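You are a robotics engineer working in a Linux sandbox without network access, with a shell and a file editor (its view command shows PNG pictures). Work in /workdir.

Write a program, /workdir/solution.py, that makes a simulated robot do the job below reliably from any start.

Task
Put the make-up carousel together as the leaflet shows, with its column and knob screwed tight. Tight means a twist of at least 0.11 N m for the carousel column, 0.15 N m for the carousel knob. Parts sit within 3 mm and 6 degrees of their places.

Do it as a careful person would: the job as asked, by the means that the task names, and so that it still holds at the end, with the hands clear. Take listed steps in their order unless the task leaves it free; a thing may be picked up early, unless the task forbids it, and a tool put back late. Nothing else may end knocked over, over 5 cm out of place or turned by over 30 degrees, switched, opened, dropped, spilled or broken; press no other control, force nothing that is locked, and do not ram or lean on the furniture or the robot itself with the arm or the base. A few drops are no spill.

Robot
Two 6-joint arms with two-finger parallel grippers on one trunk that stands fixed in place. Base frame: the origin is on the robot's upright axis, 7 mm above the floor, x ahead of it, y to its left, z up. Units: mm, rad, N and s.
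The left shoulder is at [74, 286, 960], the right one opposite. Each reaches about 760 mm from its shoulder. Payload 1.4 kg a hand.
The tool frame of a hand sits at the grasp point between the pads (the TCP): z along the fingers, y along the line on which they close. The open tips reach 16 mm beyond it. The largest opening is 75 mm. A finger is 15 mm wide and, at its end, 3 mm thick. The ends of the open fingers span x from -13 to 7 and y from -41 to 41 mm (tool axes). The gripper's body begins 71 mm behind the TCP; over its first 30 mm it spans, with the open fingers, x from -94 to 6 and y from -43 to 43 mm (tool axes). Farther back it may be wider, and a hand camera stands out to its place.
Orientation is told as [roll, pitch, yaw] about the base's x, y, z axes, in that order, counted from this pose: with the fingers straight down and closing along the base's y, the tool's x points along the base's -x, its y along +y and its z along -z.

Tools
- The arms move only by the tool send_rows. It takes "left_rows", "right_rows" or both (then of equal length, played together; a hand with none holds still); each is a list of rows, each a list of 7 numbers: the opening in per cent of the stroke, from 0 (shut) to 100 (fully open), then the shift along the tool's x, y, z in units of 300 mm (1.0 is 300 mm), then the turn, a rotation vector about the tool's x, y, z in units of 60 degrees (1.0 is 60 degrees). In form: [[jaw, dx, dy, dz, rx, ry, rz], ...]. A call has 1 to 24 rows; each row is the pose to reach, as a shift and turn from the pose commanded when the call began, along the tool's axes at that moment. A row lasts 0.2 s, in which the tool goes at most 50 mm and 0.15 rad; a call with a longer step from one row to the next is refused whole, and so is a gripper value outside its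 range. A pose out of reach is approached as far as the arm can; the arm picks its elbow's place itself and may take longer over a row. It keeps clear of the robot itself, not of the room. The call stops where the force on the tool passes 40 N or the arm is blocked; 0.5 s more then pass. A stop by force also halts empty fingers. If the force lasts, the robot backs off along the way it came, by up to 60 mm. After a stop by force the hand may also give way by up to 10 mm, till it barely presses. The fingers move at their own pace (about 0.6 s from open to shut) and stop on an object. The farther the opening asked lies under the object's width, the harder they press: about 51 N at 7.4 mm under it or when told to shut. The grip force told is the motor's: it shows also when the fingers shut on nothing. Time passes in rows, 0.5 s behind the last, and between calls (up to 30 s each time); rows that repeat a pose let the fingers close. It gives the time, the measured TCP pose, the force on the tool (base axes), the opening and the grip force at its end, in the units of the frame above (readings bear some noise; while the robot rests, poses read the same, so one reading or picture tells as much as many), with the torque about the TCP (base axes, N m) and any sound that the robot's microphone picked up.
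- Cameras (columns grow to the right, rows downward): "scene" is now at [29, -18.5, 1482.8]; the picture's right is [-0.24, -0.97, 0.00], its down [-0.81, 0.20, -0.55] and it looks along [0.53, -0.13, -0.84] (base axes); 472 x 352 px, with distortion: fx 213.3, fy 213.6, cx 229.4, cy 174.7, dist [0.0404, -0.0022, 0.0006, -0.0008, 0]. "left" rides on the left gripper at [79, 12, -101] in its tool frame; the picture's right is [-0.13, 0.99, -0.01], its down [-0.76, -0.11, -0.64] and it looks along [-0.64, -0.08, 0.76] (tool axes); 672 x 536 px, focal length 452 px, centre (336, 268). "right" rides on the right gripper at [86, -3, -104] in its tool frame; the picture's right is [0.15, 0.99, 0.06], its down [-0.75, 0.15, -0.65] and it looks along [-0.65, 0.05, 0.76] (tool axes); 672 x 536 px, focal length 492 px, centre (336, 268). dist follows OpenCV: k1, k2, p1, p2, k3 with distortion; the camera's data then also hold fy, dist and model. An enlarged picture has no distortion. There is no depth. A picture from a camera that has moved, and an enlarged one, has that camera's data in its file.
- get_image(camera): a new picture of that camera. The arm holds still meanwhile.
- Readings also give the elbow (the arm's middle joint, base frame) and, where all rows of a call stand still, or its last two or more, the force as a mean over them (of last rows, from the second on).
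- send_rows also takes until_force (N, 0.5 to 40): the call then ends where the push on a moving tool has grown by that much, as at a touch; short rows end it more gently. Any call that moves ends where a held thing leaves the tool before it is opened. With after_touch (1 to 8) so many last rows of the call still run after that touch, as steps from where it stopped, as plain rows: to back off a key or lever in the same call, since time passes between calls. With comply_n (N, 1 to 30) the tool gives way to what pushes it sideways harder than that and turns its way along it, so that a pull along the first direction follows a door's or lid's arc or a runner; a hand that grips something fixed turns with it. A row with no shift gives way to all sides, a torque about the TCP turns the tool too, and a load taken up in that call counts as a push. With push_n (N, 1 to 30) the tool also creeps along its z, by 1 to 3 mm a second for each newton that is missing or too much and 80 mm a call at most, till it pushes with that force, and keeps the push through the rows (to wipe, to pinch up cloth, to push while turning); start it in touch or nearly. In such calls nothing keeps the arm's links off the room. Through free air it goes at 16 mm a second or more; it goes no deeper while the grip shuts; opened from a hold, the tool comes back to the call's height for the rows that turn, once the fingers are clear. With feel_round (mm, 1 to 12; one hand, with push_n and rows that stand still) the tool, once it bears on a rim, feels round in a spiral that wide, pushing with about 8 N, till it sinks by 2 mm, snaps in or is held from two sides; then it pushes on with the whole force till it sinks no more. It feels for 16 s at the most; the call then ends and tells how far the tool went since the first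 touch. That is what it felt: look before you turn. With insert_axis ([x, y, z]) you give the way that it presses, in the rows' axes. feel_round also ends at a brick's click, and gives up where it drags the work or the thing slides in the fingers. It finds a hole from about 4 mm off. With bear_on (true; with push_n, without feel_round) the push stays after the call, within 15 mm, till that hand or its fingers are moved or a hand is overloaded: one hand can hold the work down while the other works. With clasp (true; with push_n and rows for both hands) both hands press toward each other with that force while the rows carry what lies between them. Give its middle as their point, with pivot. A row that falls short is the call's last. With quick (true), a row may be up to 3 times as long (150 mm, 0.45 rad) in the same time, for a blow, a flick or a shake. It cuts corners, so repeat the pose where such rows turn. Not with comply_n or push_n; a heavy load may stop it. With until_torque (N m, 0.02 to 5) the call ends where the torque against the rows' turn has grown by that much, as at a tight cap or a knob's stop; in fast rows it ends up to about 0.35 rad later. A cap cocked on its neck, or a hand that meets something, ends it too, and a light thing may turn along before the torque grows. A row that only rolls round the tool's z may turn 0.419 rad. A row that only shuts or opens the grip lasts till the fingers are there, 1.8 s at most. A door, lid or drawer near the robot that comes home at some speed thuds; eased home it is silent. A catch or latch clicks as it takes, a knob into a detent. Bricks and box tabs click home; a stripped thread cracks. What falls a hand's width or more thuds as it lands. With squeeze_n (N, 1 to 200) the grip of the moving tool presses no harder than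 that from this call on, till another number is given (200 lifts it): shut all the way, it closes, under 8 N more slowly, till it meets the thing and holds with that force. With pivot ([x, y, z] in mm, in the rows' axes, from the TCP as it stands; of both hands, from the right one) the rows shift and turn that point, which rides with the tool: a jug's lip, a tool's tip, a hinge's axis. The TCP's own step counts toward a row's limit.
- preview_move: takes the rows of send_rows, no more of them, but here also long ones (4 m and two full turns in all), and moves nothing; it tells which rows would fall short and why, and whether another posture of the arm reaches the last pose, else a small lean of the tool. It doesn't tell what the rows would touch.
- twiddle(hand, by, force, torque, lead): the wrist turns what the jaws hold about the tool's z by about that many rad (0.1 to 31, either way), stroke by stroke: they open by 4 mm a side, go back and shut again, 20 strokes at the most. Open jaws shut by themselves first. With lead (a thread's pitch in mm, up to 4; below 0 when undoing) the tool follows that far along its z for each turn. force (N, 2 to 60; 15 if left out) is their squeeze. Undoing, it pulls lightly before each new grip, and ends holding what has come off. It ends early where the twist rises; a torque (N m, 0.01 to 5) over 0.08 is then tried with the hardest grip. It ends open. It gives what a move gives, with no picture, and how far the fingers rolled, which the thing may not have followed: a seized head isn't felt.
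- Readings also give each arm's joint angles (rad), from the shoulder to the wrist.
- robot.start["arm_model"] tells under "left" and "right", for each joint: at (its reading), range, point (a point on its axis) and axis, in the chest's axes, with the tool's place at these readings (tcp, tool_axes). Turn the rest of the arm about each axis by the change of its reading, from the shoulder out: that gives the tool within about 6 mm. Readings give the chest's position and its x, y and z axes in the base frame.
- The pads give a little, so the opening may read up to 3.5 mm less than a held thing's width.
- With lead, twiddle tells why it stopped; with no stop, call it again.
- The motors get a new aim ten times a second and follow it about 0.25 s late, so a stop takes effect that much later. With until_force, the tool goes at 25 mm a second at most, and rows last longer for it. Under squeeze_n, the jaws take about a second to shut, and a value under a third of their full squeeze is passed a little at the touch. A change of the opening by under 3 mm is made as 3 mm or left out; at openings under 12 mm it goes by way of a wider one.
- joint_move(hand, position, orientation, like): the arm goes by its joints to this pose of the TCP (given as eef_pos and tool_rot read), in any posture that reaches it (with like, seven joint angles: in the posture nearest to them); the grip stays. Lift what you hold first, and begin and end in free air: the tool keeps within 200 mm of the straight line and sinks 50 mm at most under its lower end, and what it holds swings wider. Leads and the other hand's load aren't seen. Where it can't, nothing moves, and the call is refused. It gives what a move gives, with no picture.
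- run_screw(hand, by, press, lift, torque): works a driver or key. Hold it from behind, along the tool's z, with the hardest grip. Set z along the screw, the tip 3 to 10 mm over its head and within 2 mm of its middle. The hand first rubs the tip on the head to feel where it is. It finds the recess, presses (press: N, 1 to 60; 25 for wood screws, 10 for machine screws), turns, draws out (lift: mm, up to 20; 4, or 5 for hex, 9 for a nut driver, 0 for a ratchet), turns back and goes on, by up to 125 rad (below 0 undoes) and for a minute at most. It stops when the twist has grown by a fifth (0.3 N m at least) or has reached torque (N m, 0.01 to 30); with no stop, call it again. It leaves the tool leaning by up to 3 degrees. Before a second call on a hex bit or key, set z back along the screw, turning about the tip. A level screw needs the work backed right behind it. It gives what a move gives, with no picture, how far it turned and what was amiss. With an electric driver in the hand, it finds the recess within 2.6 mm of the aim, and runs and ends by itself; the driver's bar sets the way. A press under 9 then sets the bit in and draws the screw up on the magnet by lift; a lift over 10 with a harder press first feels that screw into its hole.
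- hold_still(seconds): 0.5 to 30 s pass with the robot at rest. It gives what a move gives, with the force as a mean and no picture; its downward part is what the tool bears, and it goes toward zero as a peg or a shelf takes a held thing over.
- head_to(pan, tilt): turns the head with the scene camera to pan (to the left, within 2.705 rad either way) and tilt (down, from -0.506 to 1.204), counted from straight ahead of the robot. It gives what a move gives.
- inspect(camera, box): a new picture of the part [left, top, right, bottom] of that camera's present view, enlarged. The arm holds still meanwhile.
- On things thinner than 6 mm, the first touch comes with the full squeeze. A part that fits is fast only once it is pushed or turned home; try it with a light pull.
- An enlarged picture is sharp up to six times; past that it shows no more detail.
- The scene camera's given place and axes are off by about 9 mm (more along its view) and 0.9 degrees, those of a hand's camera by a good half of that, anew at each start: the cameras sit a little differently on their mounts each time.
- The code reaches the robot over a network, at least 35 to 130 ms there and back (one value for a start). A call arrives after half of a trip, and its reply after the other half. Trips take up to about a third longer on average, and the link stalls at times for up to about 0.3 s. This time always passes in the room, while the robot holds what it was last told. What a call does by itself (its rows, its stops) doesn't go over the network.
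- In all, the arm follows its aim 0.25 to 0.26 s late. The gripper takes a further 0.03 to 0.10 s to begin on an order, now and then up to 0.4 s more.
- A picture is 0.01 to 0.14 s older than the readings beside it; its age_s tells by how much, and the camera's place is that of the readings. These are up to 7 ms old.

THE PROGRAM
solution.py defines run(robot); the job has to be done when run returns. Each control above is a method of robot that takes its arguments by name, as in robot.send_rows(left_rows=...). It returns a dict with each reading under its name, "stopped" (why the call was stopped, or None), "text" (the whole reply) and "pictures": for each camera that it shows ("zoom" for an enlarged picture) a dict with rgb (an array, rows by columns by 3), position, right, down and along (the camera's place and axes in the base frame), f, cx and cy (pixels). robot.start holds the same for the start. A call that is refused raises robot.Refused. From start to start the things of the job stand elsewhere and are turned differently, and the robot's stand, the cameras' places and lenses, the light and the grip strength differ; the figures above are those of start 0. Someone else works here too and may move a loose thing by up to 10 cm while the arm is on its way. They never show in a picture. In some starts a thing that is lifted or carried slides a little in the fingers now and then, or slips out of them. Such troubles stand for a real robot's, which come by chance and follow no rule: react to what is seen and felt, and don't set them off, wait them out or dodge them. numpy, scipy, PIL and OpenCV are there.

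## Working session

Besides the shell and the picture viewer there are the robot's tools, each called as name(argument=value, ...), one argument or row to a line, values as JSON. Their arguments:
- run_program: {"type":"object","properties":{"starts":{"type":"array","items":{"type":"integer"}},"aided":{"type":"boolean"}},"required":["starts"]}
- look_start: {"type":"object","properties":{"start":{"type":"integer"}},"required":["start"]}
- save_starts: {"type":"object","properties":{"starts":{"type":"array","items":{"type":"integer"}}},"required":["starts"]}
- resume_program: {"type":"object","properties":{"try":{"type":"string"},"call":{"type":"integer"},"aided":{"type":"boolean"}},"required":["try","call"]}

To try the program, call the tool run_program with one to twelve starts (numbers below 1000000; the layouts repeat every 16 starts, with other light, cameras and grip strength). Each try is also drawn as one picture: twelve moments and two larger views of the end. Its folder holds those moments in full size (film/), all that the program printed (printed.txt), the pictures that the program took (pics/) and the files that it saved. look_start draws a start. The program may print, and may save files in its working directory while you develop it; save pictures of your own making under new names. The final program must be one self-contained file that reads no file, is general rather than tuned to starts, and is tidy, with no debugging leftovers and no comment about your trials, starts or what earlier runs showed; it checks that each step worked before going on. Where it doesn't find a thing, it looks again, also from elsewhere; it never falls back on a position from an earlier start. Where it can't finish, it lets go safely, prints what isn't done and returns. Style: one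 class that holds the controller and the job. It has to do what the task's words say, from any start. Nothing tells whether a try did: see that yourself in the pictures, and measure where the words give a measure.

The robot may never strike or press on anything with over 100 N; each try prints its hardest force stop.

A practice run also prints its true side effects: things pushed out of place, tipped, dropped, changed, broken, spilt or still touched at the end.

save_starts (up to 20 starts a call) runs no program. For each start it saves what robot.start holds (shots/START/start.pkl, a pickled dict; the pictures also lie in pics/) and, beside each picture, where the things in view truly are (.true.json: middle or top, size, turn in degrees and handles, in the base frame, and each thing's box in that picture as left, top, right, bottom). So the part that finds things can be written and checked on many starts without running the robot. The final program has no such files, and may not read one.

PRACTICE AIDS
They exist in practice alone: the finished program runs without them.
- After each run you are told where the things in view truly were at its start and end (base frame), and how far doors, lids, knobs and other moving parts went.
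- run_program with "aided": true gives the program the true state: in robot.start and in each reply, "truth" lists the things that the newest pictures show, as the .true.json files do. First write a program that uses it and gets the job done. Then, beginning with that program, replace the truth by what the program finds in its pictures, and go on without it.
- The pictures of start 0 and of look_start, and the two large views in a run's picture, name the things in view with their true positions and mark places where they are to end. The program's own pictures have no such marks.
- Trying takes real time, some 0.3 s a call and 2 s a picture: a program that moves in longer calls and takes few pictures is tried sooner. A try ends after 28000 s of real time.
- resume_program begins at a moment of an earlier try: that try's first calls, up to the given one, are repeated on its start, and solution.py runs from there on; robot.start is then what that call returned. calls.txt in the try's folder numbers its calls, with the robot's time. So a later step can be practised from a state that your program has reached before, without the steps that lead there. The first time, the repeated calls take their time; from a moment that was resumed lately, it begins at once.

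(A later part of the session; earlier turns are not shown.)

View /workdir/tmp/a.png

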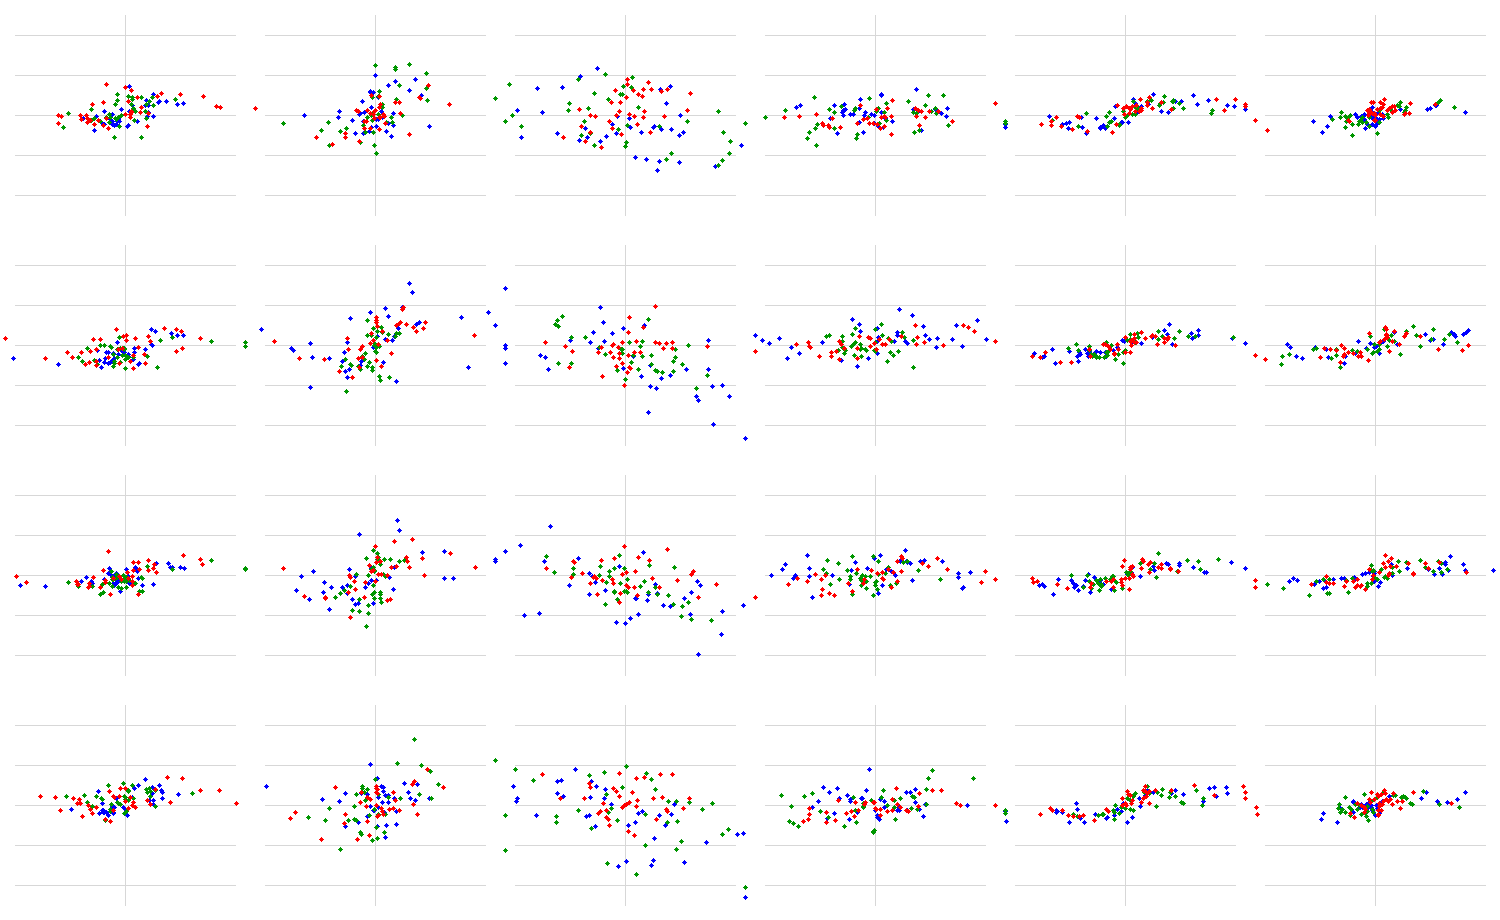

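```bash
cd /workdir && wc -l src/*.py tools/*.py
```

```text
   510 src/a_geometry.py
   223 src/b_vision.py
   560 src/c_estimate.py
   223 src/d_motion.py
   257 src/e_handling.py
   343 src/f_job.py
    65 tools/carve.py
  2116 tools/core.py
    83 tools/dev.py
     3 tools/devsol.py
    22 tools/ed.py
    18 tools/fing1.py
    48 tools/fing2.py
    20 tools/geo1.py
   103 tools/geo2.py
    17 tools/geo3.py
    49 tools/geo4.py
    12 tools/ins.py
    31 tools/k1.py
    50 tools/k2.py
    25 tools/kin1.py
    56 tools/kin2.py
     5 tools/kin3.py
    15 tools/mont.py
    47 tools/off.py
    14 tools/st.py
    10 tools/t1.py
    25 tools/t2.py
    18 tools/t3.py
    26 tools/t4.py
    23 tools/t5.py
    22 tools/truth.py
    65 tools/vis.py
    75 tools/xlib.py
  5179 total
```

```bash
cd /workdir && cat tools/dev.py && cat tools/devsol.py && cat build.sh && cat tools/sum.sh
```

```text
"""development wrapper: logging, overlays, checkpoints"""
import os; os.environ['OMP_NUM_THREADS']=os.environ['OPENBLAS_NUM_THREADS']='1'
import sys,pickle,time,traceback,functools; sys.path.insert(0,'/workdir/tools')
from off import *
def tw(T): return np.r_[T[:3,3],turn_vector(T)/DEG].round(1)
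def show(a):
    if isinstance(a,Record): return getattr(a,'kind',None) or getattr(a,'name','view')
    if isinstance(a,np.ndarray): return str(a[:3,3].round(1)) if a.shape==(4,4) else str(a.round(1)) if a.size<7 else '#%d'%len(a)
    if isinstance(a,float): return '%.2f'%a
    if isinstance(a,(list,tuple)): return '['+','.join(map(show,a))+']'
    return str(a)[:30]
class Proxy:
    def __init__(s,robot,n=0): s._r=robot; s.start=robot.start; s.Refused=robot.Refused; s.n=n; s.truth=robot.start.get('truth')
    def __getattr__(s,name):
        def f(**kw):
            s.n+=1; r=getattr(s._r,name)(**kw)
            if r.get('pictures') and 'truth' in r: s.truth=r['truth']
            return r
        return f
class Dev(CarouselJob):
    depth=0
    def log(s,*a): print(f"{s.robot.n:4d} {s.reply['time_s']:4.0f}"+' '*s.depth,*a,file=open('log.txt','a'))
    def checkpoint(s,name):
        d={k:v for k,v in vars(s).items() if k not in('robot','depth','fits')}
        if d['overview']: d['overview']=Record(**{**vars(s.overview),'image':None,'fields':{}})
        pickle.dump((s.robot.n,d),open(f'cp{s.robot.n}.pkl','wb')); s.log('CHECKPOINT',name)
    @classmethod
    def restore(cls,robot,path):
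        s=cls.__new__(cls); n,d=pickle.load(open(path,'rb')); vars(s).update(d)
        if robot: s.robot=Proxy(robot,n)
        return s
    def fit(s,view,part,*a,**k):
        f=super().fit(view,part,*a,**k); part.last=max(getattr(part,'last',(0,0)),(f.score,len(f.edges)) if f else (0,0)); return f
    def look(s,view,parts=None):
        ps=parts or s.known(); before=[p.pose.copy() for p in ps]; h=view.arm and s.hand(view.arm)
        for p in ps: p.last=(0,0)
        if KEEP:
            d={k:v for k,v in vars(s).items() if k not in('robot','depth','overview','lens','table_room','free_room','holder')}; d['truth']=s.robot.truth
            v=Record(**{**vars(view),'image':cv2.imencode('.jpg',view.image.round().astype(np.uint8),[1,97])[1],'fields':{}})
            pickle.dump((d,v,parts),open(f'v{s.robot.n:04d}.pkl','wb'))
        super().look(view,parts)
        t=''
        for p,b in zip(ps,before):
            if p.seen is not None or p.arm:
                d=inverse(b)@p.pose; t+=f" {p.kind[:3]}{'*' if p.arm else ''}{'' if p.seen else '?' if p.seen is None else '!'}{p.last[0]*100:.0f}"
                if length(d[:3,3])>1.2 or length(turn_vector(d))>.03: t+=f"({length(d[:3,3]):.1f},{length(turn_vector(d))/DEG:.0f}d)"
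        s.log('look',view.arm.name[0]+' %.1f'%length((s.hand(view.arm)-h)[:3,3]) if view.arm else 'H',t)
        cv2.imwrite(f'o{s.robot.n:04d}.jpg',overlay(s,view,sc=1.5)[...,::-1])
    def settle(s,arm,pose,*a,**k):
        n=s.robot.n; super().settle(arm,pose,*a,**k); H=s.hand(arm)
        s.log('settled',s.robot.n-n,(H-pose)[:3,3].round(1),'%.1fd'%(length(turn_vector(H@inverse(pose)))/DEG),'lag',(arm.aim-arm.read)[:3,3].round(0),'room %.2f'%joint_room(arm.joints))
    def set_jaw(s,arm,*a,**k):
        super().set_jaw(arm,*a,**k)
        if arm.jaw==0: s.log('jaw',arm.opening,s.reply[arm.name+'_grip_force'])
KEEP=True
def traced(name):
    g=getattr(Dev,name)
    def f(s,*a,**k):
        s.log(name,*map(show,a)); s.depth+=1; t=time.process_time()
        try: return g(s,*a,**k)
        except Exception as e:
            if not getattr(e,'told',0): s.log('RAISE',repr(e)[:250]); e.told=1
            raise
        finally: s.depth-=1
    f.__name__=name; setattr(Dev,name,f)
for n in 'survey calibrate take pick reach_for bring_over let_go set_down set_aside place_foot lay_on tow screw recover search wiggle check_seat run_down'.split():
    if hasattr(Dev,n): traced(n)
def _off(s,part):
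    r=CarouselJob.offset(s,part)
    if sys._getframe(1).f_code.co_name in('insert','lay_on','sits'): s.log('offset',sys._getframe(1).f_code.co_name,tw(r))
    return r
Dev.offset=_off
def _sweep(s,arm,poses,**k):
    CarouselJob.sweep(s,arm,poses,**k); s.log('sweep',len(poses),s.reply[arm.name+'_wrist_torque'][2],s.reply[arm.name+'_grip_force'],(s.hand(arm)-poses[-1])[:3,3].round(),s.reply['stopped'] or '')
Dev.sweep=_sweep
def _persist(s,step,*a):
    r=CarouselJob.persist(s,step,*a); s.checkpoint('%s %s %s cpu %.0f'%(step.__name__,a,r,time.process_time())); return r
Dev.persist=_persist
def main(robot,cp=None):
    s=Dev.restore(robot,cp) if cp else Dev(Proxy(robot))
    core.print=lambda *a: s.log('PRINT',*a)
    try: s.run()
    except Exception: s.log('CRASH',traceback.format_exc())
import sys; sys.path.insert(0,'/workdir/tools')
from dev import *
def run(robot): main(robot)
#!/bin/sh
cd /workdir && cat src/[a-z]_*.py > tools/core.py && python -m py_compile tools/core.py
#!/bin/sh
for d in /workdir/runs/$1_start*; do echo "== ${d##*/} $(grep -c 'CHECKPOINT.*True' $d/log.txt) steps; $(grep CHECKP $d/log.txt | tail -1 | awk '{print $1" calls "$2" s cpu "$NF}')"; grep -E 'RAISE|Not done|CRASH|Error|VERDICT' $d/log.txt | sed 's/RuntimeError//; s/RAISE//; s/  */ /g' | cut -c1-${2:-110} | uniq -c -f3 | sed 's/^ *1 //; s/^ *//' ; done
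```

```bash
cd /workdir && cat src/f_job.py
```

```text
    # ------------------------------------------------------------ fitting

    def clear_spot(self):
        for part in self.loose():
            room = self.room_beside(part, self.spot[None])[0] - self.lower.shape.radius * self.scale
            if room < 10 and not (part is self.foot or self.in_holder(part)):
                self.set_aside(part)

    def place_foot(self):
        """Set the foot where both arms can work on it."""
        self.next_part("foot")
        self.choose_spot()
        self.clear_spot()
        goals = shift(*self.spot)[None]
        self.take(self.foot, goals)
        self.set_down(self.foot, goals)
        self.confirm(self.foot)
        self.foot.fitted = True

    def in_slot(self, part):
        """Whether a divider is in a slot of the holder; gripping it may topple those beside it."""
        if self.holder.pose is None or not self.in_holder(part):
            return False
        along = (inverse(self.where(self.holder)) @ self.where(part))[0, 3] / self.scale
        return abs(along - HOLDER_SLOTS).min() < 3.5

    def next_part(self, kind):
        """A part of a kind that is still to be fitted; it is searched for if need be."""
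        for search in (self.survey, self.search, None):
            parts = [part for part in self.known() if part.kind == kind and not part.fitted]
            if parts:
                return max(parts, key=lambda part: (bool(part.arm or part.parent), not self.in_slot(part),
                                                    self.random.random()))
            if search:
                search()
        raise RuntimeError(f"a {kind} is nowhere to be seen")

    def free_seats(self, kind):
        seats = self.scaled(PLACES[kind].seats)
        for part in self.of_kind(kind):
            if part.fitted:
                seats = seats[length((seats - part.seat)[:, :3, 3]) > 10]
        return seats

    def carrier_for(self, part):
        return self.of_kind(PLACES[part.kind].on)[0]

    def seat_of(self, part):
        """Where a part is to sit, in the world."""
        return self.where(self.carrier_for(part)) @ part.seat

    def offset(self, part):
        """A part's pose, counted from its seat."""
        return inverse(self.seat_of(part)) @ self.where(part)

    def lower_to(self, part, height, lean=None):
        """Lower a held part gently to a height over its seat; False if it sticks before.

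        With a lean, it is kept in line with a spot that far from the seat's middle.
        """
        def offset():
            return (self.where(part) - self.seat_of(part))[:3, 3]

        aim = offset()[2]
        while offset()[2] > height:
            if aim < offset()[2] - 9:
                return False
            step = np.clip(offset()[2] - height, 2.5, 2.5 if lean is not None else 8)
            aside = (0, 0) if lean is None else np.clip(0.6 * (lean - offset())[:2], -1.2, 1.2)
            self.nudge(part.arm, np.r_[aside, -step])
            aim -= step
        return True

    def watch(self, part):
        """See how a held part and what is to carry it stand to each other."""
        self.check_hold(part)
        self.look(self.head_view(self.middle(part)), [part, self.carrier_for(part)])

    def insert(self, part):
        """Lower a held part from above into its seat; where it sticks, lift it and give False."""
        arm, place = part.arm, PLACES[part.kind]
        mouth, plate = place.mouth * self.scale, part.kind == "divider"
        # A divider comes down clear of the hub, then finds its slot by leaning on it.
        outward = unit(self.where(self.carrier_for(part))[:3, :2] @ part.seat[:2, 3]) * plate
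        for spare, tolerance in ((13, 1.5), (5, 0.8)):
            self.watch(part)
            self.steer(part, shift(*2 * outward + (mouth + spare) * UP) @ self.seat_of(part), tolerance)
        if plate:
            self.nudge(arm, -2.5 * outward)
        self.lower_to(part, mouth + 0.5, -outward)
        for height, radii in ((mouth - 6, (3, 6)), (place.thread + 2.5, (3,))):
            # Circling would only spin the tier under a divider.
            for radius in () if plate else radii:
                if not self.lower_to(part, height):
                    self.wiggle(arm, radius)
            if not self.lower_to(part, height):
                break
        self.loosen(self.foot, 0.5 * NUDGED)
        if self.offset(part)[2, 3] < place.thread + 4:
            return True
        self.steer(part, shift(z=mouth + 15 - self.offset(part)[2, 3]) @ self.where(part), pace=5)
        self.loosen(part, 0.5 * SLIPPED, self.hand(arm))
        return False

    def lay_on(self, kind):
        """Bring the next part of a kind to its seat, or to the start of its thread."""
        part, place = self.next_part(kind), PLACES[kind]
        carrier, seats = self.carrier_for(part), self.free_seats(kind)
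        if not part.arm:
            self.take(part, self.where(carrier) @ seats)
        arm, frame = part.arm, self.where(carrier)
        part.seat = inverse(frame) @ self.bring_over(part, frame @ seats, place.mouth * self.scale + 28)
        if not any(self.insert(part) for _ in range(5)):
            raise RuntimeError(f"the {kind} doesn't go into its seat")
        self.let_go(part, shift(z=place.thread) @ self.seat_of(part), (1, 1, 3, 0.04, 0.04, 0.04), carrier)
        self.check_seat(part, arm, place.thread)

    def confirm(self, part):
        """Make sure that a part was seen where it is thought to be."""
        if not part.seen:
            self.look(self.head_view(self.middle(part)), [part])
        if part.seen is False:
            raise RuntimeError(f"the {part.kind} isn't where it should be")

    def views_of(self, part, arm):
        """Views of a part: from the head, then from a hand's camera on ever new sides."""
        yield self.head_view(self.middle(part))
        poses = self.viewpoints(arm, self.middle(part))
        eyes, novelty = (poses @ arm.mount)[:, :3, 3], np.inf
        for _ in range(min(3, len(poses))):
            novelty = np.minimum(novelty, length(eyes - (self.hand(arm) @ arm.mount)[:3, 3]))
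            self.travel(arm, poses[novelty.argmax()])
            yield self.hand_view(arm)
        self.park(arm)
        yield self.head_view(self.middle(part))

    def sits(self, part, thread):
        """Whether a part is in its seat, or on the start of its thread above it."""
        offset = shift(z=-thread) @ self.offset(part)
        angles = turn_vector(offset @ turn("z", -heading(offset) * (part.shape.fold == 1)))
        # A part that is down on a pin is in place, though it hides what it has pushed along.
        weights = (1, 1, 1) if part.kind in COUNTS else (0.2, 0.2, 1)
        return length(offset[:3, 3] * weights) < 2.5 + thread / 3 and length(angles) < 5 * DEG

    def check_seat(self, part, arm, thread=0):
        """Look till a part is seen to sit right, and take it as fitted from then on."""
        views = self.views_of(part, arm)
        while not (part.seen and self.sits(part, thread)):
            view = next(views, None)
            if view is None:
                raise RuntimeError(f"the {part.kind} doesn't sit right")
            self.loosen(self.foot, 0.5 * NUDGED)
            self.loosen(part, (1, 1, 2, 0.03, 0.03, 0.03))
            self.look(view)
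        spin = turn("z", heading(self.offset(part)) * (part.shape.fold > 2))
        if part is self.lower:
            self.foot.pose = shift(*(self.where(part) - self.seat_of(part))[:2, 3]) @ self.foot.pose
        self.put(part, shift(z=thread) @ self.seat_of(part) @ spin,
                 (0.3, 0.3, 0.4 + thread / 3, 0.005, 0.005, 0.01), part.parent,
                 kept=(0, 0, 0, 0, 0, part.shape.fold > 2))
        part.fitted = True

    # ------------------------------------------------------------ screwing

    def plan_stroke(self, arm, part):
        """The grips on a part along the longest clockwise stroke that an arm has room for."""
        grip, best, best_worth = GRIPS[part.kind], None, 6
        contact = self.scaled(grip.contacts[-1, 0])
        for hand in grip.hands[grip.hands[:, 2, 2] < -0.6]:
            grips = spins(48)[::-1] @ contact @ hand
            poses = shift(z=[[0], [-8]]) @ self.where(part) @ grips
            good = np.isfinite(self.pose_costs(arm, poses, self.opening_for(part), (part,))).all(0)
            for first in np.flatnonzero(good & ~np.roll(good, 1)):
                count = np.roll(good, -first).argmin()
                if count * hand[2, 2] ** 2 > best_worth:
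                    best, best_worth = np.roll(grips, -first, 0)[:count], count * hand[2, 2] ** 2
        if best is None:
            raise RuntimeError(f"there is no room to turn the {part.kind}")
        return best

    def plan_brace(self, arm):
        """A divider to hold the carousel by, and a grip on it that leans far outward."""
        dividers = self.of_kind("divider")
        spin, depth, tilt = grid((0, np.pi), (-20, -10, 10, 20), np.r_[-55:-30:5, 45:80:5] * DEG)
        grips = (self.scaled(shift(depth, 0, 38)) @ turn("z", spin) @ TOOL_DOWN @ turn("y", -tilt)
                 @ shift(1.5, 0, -10))
        poses = np.array([self.where(part) @ grips for part in dividers])
        balls = move_balls(inverse(self.where(self.lower)) @ poses, self.moving_balls(arm, 0))
        # The space above the carousel belongs to the hand that screws.
        intrusion = (np.minimum(160 - length(balls[..., :2]), balls[..., 2] - 100) + balls[..., 3])
        costs = (self.approach_costs(arm, poses, 20, (self.other(arm),), RISE * BEHIND)
                 + 0.03 * intrusion.max(-1) + (tilt < 0))
        if np.isinf(costs.min()):
            raise RuntimeError("there is no room to hold the carousel")
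        which, way = np.unravel_index(costs.argmin(), costs.shape)
        return dividers[which], grips[way]

    def sweep(self, arm, poses, **options):
        """Take the hand through poses, pressing down a little and losing its sideways lag."""
        lag = (arm.aim - arm.read)[:3, 3]
        self.play(arm, [shift(*lag[:2] * fade, -4) @ self.reading_for(arm, pose)
                        for pose, fade in zip(poses, np.linspace(1, 0, len(poses)))], **options)

    def run_down(self, arm, part):
        """Turn a part stroke by stroke; True once it withstands the twist.

        A stroke starts with a firm grip, which tightens a part that is down. It goes
        on with a light one, which slips where the part meets its seat.
        """
        grips = self.plan_stroke(arm, part)
        opening = self.opening_for(part)
        self.reach_for(arm, part, grips[0], opening, 45 * ABOVE)
        for turns in np.arange(0, MOST_TURNS, (len(grips) - 1) / 48):
            height = max(PLACES[part.kind].thread - PITCH * turns, 0)
            poses = shift(z=height - self.offset(part)[2, 3]) @ self.where(part) @ grips
            self.settle(arm, poses[0], 1.5)
            self.set_jaw(arm, 0)
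            if arm.opening < 0.7 * GRIPS[part.kind].width:
                raise RuntimeError(f"the fingers missed the {part.kind}")
            for step in range(2, 6):
                self.sweep(arm, poses[step - 1:step + 1])
                twist = self.reply[arm.name + "_wrist_torque"][2]
                if twist < SNUG:
                    break
                if twist > TIGHT or step == 5:
                    return True
            self.sweep(arm, poses[step:], squeeze_n=10)
            self.relax(arm)
            self.set_jaw(arm, opening)
            reached = length(turn_vector(inverse(poses) @ self.hand(arm))).argmin()
            self.sweep(arm, poses[reached::-1])
        return False

    def screw(self, kind):
        """Screw a part tight, while the other hand keeps the carousel from turning along."""
        part = self.of_kind(kind)[0]
        arm = self.arms[self.reach_to(self.middle(part)).argmin()]
        helper = self.other(arm)
        self.park(arm)
        divider, grip = self.plan_brace(helper)
        self.reach_for(helper, divider, grip, 20, RISE * BEHIND)
        self.set_jaw(helper, 0, 45)
        tight = self.run_down(arm, part)
        self.loosen(self.foot, 0.5 * NUDGED)
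        self.back_off(arm, self.opening_for(part))
        self.back_off(helper, 20, RISE * BEHIND)
        self.park(helper)
        if not tight:
            raise RuntimeError(f"the {kind} doesn't get tight")
        self.put(part, self.seat_of(part), (0.5, 0.5, 3, 0.02, 0.02, 0), part.parent)
        self.set_jaw(arm, STROKE)
        self.look(self.hand_view(arm))
        self.check_seat(part, arm)
        part.tight = True

    # ------------------------------------------------------------ the whole job

    def search(self):
        """Look over the table for lost parts with the hands' cameras."""
        for arm, x, y in itertools.product(self.arms, (420, 600), (90, 320)):
            poses = self.viewpoints(arm, np.array([x, y * arm.side, 0]), 380)
            if len(poses) and len(self.known()) < len(self.parts):
                self.park(self.other(arm))
                arm.jaw = STROKE
                self.travel(arm, poses[(poses @ arm.mount)[:, 2, 2].argmin()])
                view = self.hand_view(arm)
                self.look(view)
                for usual, kind in itertools.product((True, False), SEARCH_ORDER):
                    self.find(view, kind, usual)

    def prepare(self):
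        """Find the parts, and learn the errors of the arms and cameras on them."""
        self.note(self.robot.head_to(pan=0, tilt=0.97))
        self.survey()
        if len(self.known()) < 5:
            raise RuntimeError("the parts are not to be seen")
        for arm in self.arms:
            self.calibrate(arm)
        self.survey()
        self.prepared = True

    def withdraw(self, arm):
        """Open the fingers a little and draw them away from things, the way that has most room."""
        opening = min(arm.opening + 14, STROKE)
        aways = 50 * np.array([ABOVE, BEHIND, (ABOVE + BEHIND) / 2])
        poses = np.array([[backed_off(self.hand(arm), share * away) for share in (0.3, 0.6, 1)]
                          for away in aways])
        gaps = self.gaps(arm, move_balls(poses, self.moving_balls(arm, opening))).min(2)
        self.back_off(arm, opening, aways[np.minimum(gaps, 10).sum(1).argmax()])

    def recover(self):
        """After a mishap: get the hands clear and see anew where everything is."""
        for arm in sorted(self.arms, key=lambda arm: -arm.read[2, 3]):
            part = self.held(arm)
            if part and not self.still_held(part):
                self.lose(part)
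            if self.held(arm):
                self.move(arm, shift(z=40) @ self.hand(arm))
                if part.kind == "divider":
                    return
                self.set_down(part, self.resting_places(part))
            elif self.gaps(arm, self.robot_balls(arm)).min() < 20:
                self.withdraw(arm)
        self.survey()

    def persist(self, step, *arguments):
        """Carry a step out, starting over after mishaps; False if it doesn't succeed."""
        for attempt in range(ATTEMPTS):
            try:
                if attempt:
                    self.recover()
                step(*arguments)
                return True
            except (RuntimeError, self.robot.Refused) as trouble:
                print(f"Trouble: {trouble}.")
        return False

    def steps_left(self):
        """What is still to be done, in the leaflet's order."""
        steps = [] if self.prepared else [("finding the parts", self.prepare)]
        if not self.foot.fitted:
            steps.append(("placing the foot", self.place_foot))
        for kind, place in PLACES.items():
            for part in self.of_kind(kind):
                if not part.fitted:
                    steps.append((f"fitting the {kind}", self.lay_on, kind))
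                if place.thread and not part.tight:
                    steps.append((f"tightening the {kind}", self.screw, kind))
        return steps

    def run(self):
        for _ in range(MOST_STEPS):
            if not self.steps_left():
                self.persist(self.survey)
            if not (self.steps_left() and self.persist(*self.steps_left()[0][1:])):
                break
        left = ", ".join(step[0] for step in self.steps_left())
        print(f"Not done: {left}." if left else "The carousel is built.")


def run(robot):
    CarouselJob(robot).run()
```

```bash
cd /workdir && cat src/e_handling.py
```

```text
    # ------------------------------------------------------------ getting to know the scene

    def loose(self):
        return [part for part in self.known() if not (part.arm or part.fitted or part is self.holder)]

    def survey(self):
        """Clear the view of the table, check the loose parts and search for lost ones."""
        for arm in self.arms:
            self.park(arm)
        view = self.overview = self.table_view()
        self.look(view)
        for part in self.loose():
            if part.seen is False:
                self.lose(part)
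        self.map_table(view)
        for usual, kind in itertools.product((True, False), SEARCH_ORDER):
            self.find(view, kind, usual)
        self.find_holder(view)
        self.map_table(view)

    def viewpoints(self, arm, point, distance=250):
        """The hand poses, in free air, from which its camera looks at a point."""
        yaw, tilt, roll = np.multiply(grid(range(0, 360, 15), range(-45, 20, 15), (-25, 0, 25)), DEG)
        poses = (shift(*point) @ turn("z", yaw) @ turn("x", roll) @ TOOL_DOWN @ turn("y", -tilt)
                 @ shift(*-arm.mount[:3] @ (0, 0, distance, 1)))
        return poses[np.isfinite(self.approach_costs(arm, poses, STROKE, away=-40 * ABOVE))]

    def calibrate(self, arm):
        """Learn an arm's errors from pictures of its fingers, and of the parts in many postures."""
        points = sorted((self.middle(part) for part in self.known() if part.kind != "divider"),
                        key=lambda point: length(point[:2] - arm.base[:2, 3]))
        poses = np.vstack([self.viewpoints(arm, point, 280) for point in points[:5]])
        elbows = self.joints_at(arm, poses)[:, 2]
        poses = poses[elbows >= min(np.median(elbows), 0.9)]
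        joints = self.joints_at(arm, poses) * (2, 1, 1, 1, 1.5, 0.7)
        novelty = 9 - length(joints - joints.mean(0))
        for opening in (STROKE * share for share in (0.15, 0.5, 1, 1, 1, 1)):
            chosen = novelty.argmax()
            novelty = np.minimum(novelty, length(joints - joints[chosen]))
            changed, arm.jaw = arm.jaw != opening, opening
            self.travel(arm, poses[chosen])
            view = self.hand_view(arm)
            if changed:
                self.observe_fingers(view)
            self.look(view)
        self.park(arm)

    def reach_to(self, points):
        """How far points lie from each arm's upright axis."""
        return np.array([length(points[..., :2] - arm.base[:2, 3]) for arm in self.arms])

    def room_beside(self, part, points):
        """How far spots on the table lie from a part."""
        middle = self.middle(part)
        if self.where(part)[2, 2] > 0.7 and len(part.shape.tubes):
            return length(points[:, :2] - middle[:2]) - part.shape.radius * self.scale
        return self.distance(part, points + middle * UP)

    def choose_spot(self):
        """Choose where to build: on the table, near both arms, with few parts in the way."""
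        x, y = grid(np.arange(370, 600, 8), np.arange(-240, 200, 8))
        spots = np.c_[x, y, 0 * x]
        radius = self.lower.shape.radius * self.scale
        reach = self.reach_to(spots)
        cost = (reach[1] + 0.6 * reach[0] + 2 * np.maximum(reach.max(0) - 560, 0)
                + 30 * np.maximum(radius - 12 - on_map(self.table_room, spots), 0)
                + 30 * np.maximum(radius + 15 - on_map(self.free_room, spots), 0))
        for part in self.known():
            if part is not self.foot:
                overlap = np.maximum(radius + 15 - self.room_beside(part, spots), 0)
                cost += 30 * overlap if part.kind in ("holder", "divider") else 25 * (overlap > 0)
        self.spot = spots[cost.argmin()]

    def room_for(self, part, spots):
        """How much bare table would be left round a part at each of the spots."""
        room = np.min([on_map(self.table_room, spots), on_map(self.free_room, spots),
                       length((spots - self.spot)[:, :2]) - self.lower.shape.radius * self.scale - 10]
                      + [self.room_beside(other, spots) for other in self.known()
                         if other is not part], 0)
        return room - max(part.shape.radius, part.shape.height / 2) * self.scale

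    def free_spots(self, part):
        """A few bare spots that a part fits on: handy for either arm, and for both."""
        x, y = grid(np.arange(320, 700, 10), np.arange(-500, 500, 10))
        spots = np.c_[x, y, 0 * x]
        room = self.room_for(part, spots)
        cost = 2 * np.maximum(50 - room, 0) + 100 * np.maximum(12 - room, 0)
        reach = abs(self.reach_to(spots) - 400)
        return spots[[(cost + way).argmin() for way in (*reach, reach.max(0))]]

    # ------------------------------------------------------------ handling

    def resting_places(self, part):
        """Poses in which a part can be left on the table for a while."""
        rests = np.eye(4)[None]
        if part.shape.colour == "gold":
            rests = np.r_[self.rest_poses(part)[::4], rests]
        return (shift(*self.free_spots(part).T)[:, None] @ rests).reshape(-1, 4, 4)

    def take(self, part, goals):
        """Pick a part up so that it can be set at one of the goals.

        A part out of reach is dragged nearer. Where no grip serves both ends, the
        part is first set down on the table in a handier way.
        """
        grips = self.grips(part)
        for _ in range(5):
            here = self.grip_costs(part, self.where(part)[None], grips)[:, 0]
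            if np.isinf(here.min()):
                self.tow(part)
                continue
            there = self.grip_costs(part, goals, grips).min((1, 3))
            if (here.min(2) + there).min() < 6:
                return self.pick(part, grips, here + there[..., None])
            rests = self.resting_places(part)
            between = self.grip_costs(part, rests, grips).min(3)
            costs = sum((between + end[:, None]).min((0, 2)) for end in (here.min(2), there))
            if np.isinf(costs.min()):
                break
            best = costs.argmin()
            self.pick(part, grips, here + between[:, best, :, None])
            self.set_down(part, rests[[best]])
        raise RuntimeError(f"no grip brings the {part.kind} to its place")

    def plan_tow(self, part):
        """The arm, its pose and opening, and the step that drag a part nearer over bare table."""
        middle, pose = self.middle(part), self.where(part)
        steps = (spins(24)[:, None] @ shift([45, 70, 95]))[..., :3, 3].reshape(-1, 3)
        costs = self.reach_to(middle + steps).min(0) + sum(
            3 * np.maximum(10 - self.room_for(part, middle + share * steps), 0) for share in (0.5, 1))
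        step = steps[costs.argmin()]
        frame = pose @ turn("z", np.arctan2(step[1], step[0]) - heading(pose))
        yaw, tilt, roll = np.multiply(grid(range(-40, 41, 10), range(30, 71, 2), range(-105, 106, 15)), DEG)
        plans = []
        for arm, (*point, opening) in itertools.product(self.arms, TOWS.get(part.kind, ())):
            x, y = middle[:2] - arm.base[:2, 3]
            hands = (shift(*apply(frame, self.scale * np.array([point]))[0])
                     @ turn("z", np.arctan2(y, x) + yaw) @ TOOL_DOWN @ turn("y", -tilt)
                     @ turn("z", roll) @ shift(z=-11.5))
            askew = (hands[:, :3, 1] @ pose[:3, 2]) ** 2 + hands[:, 2, 1] ** 2
            costs = self.approach_costs(arm, hands, opening, (self.other(arm),)) + askew
            if np.isfinite(costs.min()):
                plans.append((costs.min(), arm, hands[costs.argmin()], opening, step))
        if not plans:
            raise RuntimeError(f"the {part.kind} is out of reach")
        return min(plans, key=lambda plan: plan[0])[1:]

    def tow(self, part):
        arm, hand, opening, step = self.plan_tow(part)
        self.park(self.other(arm))
        self.reach_for(arm, part, inverse(self.where(part)) @ hand, opening)
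        self.nudge(arm, -8 * UP)
        self.set_jaw(arm, 0, 12)
        self.move(arm, shift(*step) @ self.hand(arm), 5)
        self.put(part, shift(*step) @ self.where(part), 2 * NUDGED)
        self.back_off(arm, opening)
        self.survey()
        if part.pose is None:
            raise RuntimeError(f"the {part.kind} was lost from sight")

    def pick(self, part, grips, costs):
        """Pick a part up with the cheapest arm and grip."""
        side, way, spin = np.unravel_index(costs.argmin(), costs.shape)
        arm, grip = self.arms[side], grips.poses[way, spin]
        self.park(self.other(arm))
        self.reach_for(arm, part, grip, self.opening_for(part))
        self.close_on(arm, part, grip)
        self.move(arm, shift(z=RISE) @ self.hand(arm), 10)
        self.check_hold(part)

    def reach_for(self, arm, part, grip, opening, away=RISE * ABOVE):
        """Bring the open fingers round a part, watching it on the way."""
        planned = self.where(part)
        arm.jaw = STROKE
        self.travel(arm, backed_off(planned @ grip, away))
        for share in (0.45, 0):
            self.look(self.hand_view(arm))
            self.confirm(part)
            if length((self.where(part) - planned)[:3, 3]) > 15:
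                raise RuntimeError(f"the {part.kind} has moved")
            if share:
                self.set_jaw(arm, opening)
            pose = backed_off(self.where(part) @ grip, share * away)
            self.move(arm, pose, 10)
            self.settle(arm, pose, 1.5)

    def close_on(self, arm, part, grip):
        """Shut the fingers on a part, which centres it between them."""
        self.set_jaw(arm, 0, GRIPS[part.kind].squeeze)
        width = GRIPS[part.kind].width * self.scale
        if not 0.85 * width - 1.6 < arm.opening < 1.1 * width + 3:
            raise RuntimeError(f"the fingers missed the {part.kind}")
        hand, pose = self.hand(arm), self.where(part)
        closing, centre = (pose @ grip)[:3, [1, 3]].T
        across = hand[:3, 1] * (hand[:3, 1] @ (hand[:3, 3] - centre))
        self.put(part, shift(*across) @ swing(closing, hand[:3, 1], centre) @ pose,
                 (0.7, 0.25, 0.7, 0.015, 0.03, 0.01), arm=arm, frame=hand, kept=(1, 0, 1, 0, 1, 0))

    def still_held(self, part):
        return part.arm.opening > 0.5 * GRIPS[part.kind].width - 0.6

    def check_hold(self, part):
        """See how a part sits in the fingers, and that it still does."""
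        if not self.still_held(part):
            raise RuntimeError(f"the {part.kind} slipped out of the fingers")
        self.loosen(part, 0.1 * SLIPPED, self.hand(part.arm))
        self.look(self.hand_view(part.arm))

    def bring_over(self, part, goals, height):
        """Carry a held part to above the handiest of the goals; gives that goal."""
        arm, grip = part.arm, GRIPS[part.kind]
        goals = (goals[:, None] @ grip.spins).reshape(-1, 4, 4)
        hands = shift(z=3) @ goals @ inverse(part.pose)
        costs = lean_costs(hands) + self.approach_costs(arm, hands, self.opening_for(part),
                                                        away=(RISE - 6) * ABOVE)
        if np.isinf(costs.min()):
            raise RuntimeError(f"the {part.kind} can't be put in place as it is held")
        self.travel(arm, shift(z=height - 3) @ hands[costs.argmin()])
        return goals[costs.argmin()]

    def steer(self, part, pose, tolerance=None, pace=10):
        """Move a held part to a pose; with a tolerance, till its origin is that near."""
        self.move(part.arm, pose @ inverse(part.pose), pace)
        if tolerance:
            self.settle(part.arm, pose @ inverse(part.pose), tolerance, pose[:3, 3])

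    def back_off(self, arm, opening, away=(RISE - 5) * ABOVE):
        """Stop pushing, open the fingers so far and draw them away."""
        self.relax(arm)
        self.set_jaw(arm, opening)
        self.move(arm, backed_off(self.hand(arm), away), 10)

    def let_go(self, part, pose, spreads, parent=None):
        """Take the hand from a part that is to stay at about this pose, and look at it."""
        arm = part.arm
        self.put(part, pose, spreads, parent)
        self.back_off(arm, self.opening_for(part))
        self.set_jaw(arm, STROKE)
        self.look(self.hand_view(arm))

    def set_down(self, part, goals):
        """Set a held part on the table, at one of the goals."""
        goal = self.bring_over(part, goals, RISE)
        self.check_hold(part)
        self.steer(part, shift(z=8) @ goal, 3)
        self.steer(part, shift(z=-8) @ goal, pace=3)
        pose = shift(*(self.where(part) - goal)[:2, 3]) @ goal
        self.let_go(part, pose, (2, 2, 0.1, 0.003, 0.003, 0.03))

    def set_aside(self, part):
        """Move a part to a bare spot, resting as it does now."""
        pose = shift(*-self.middle(part)[:2]) @ self.where(part)
        turns = spins(8 if pose[2, 2] < 0.7 or part.shape.fold > 1 else 1)
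        goals = (shift(*self.free_spots(part).T)[:, None] @ turns @ pose).reshape(-1, 4, 4)
        self.take(part, goals)
        self.set_down(part, goals)
```

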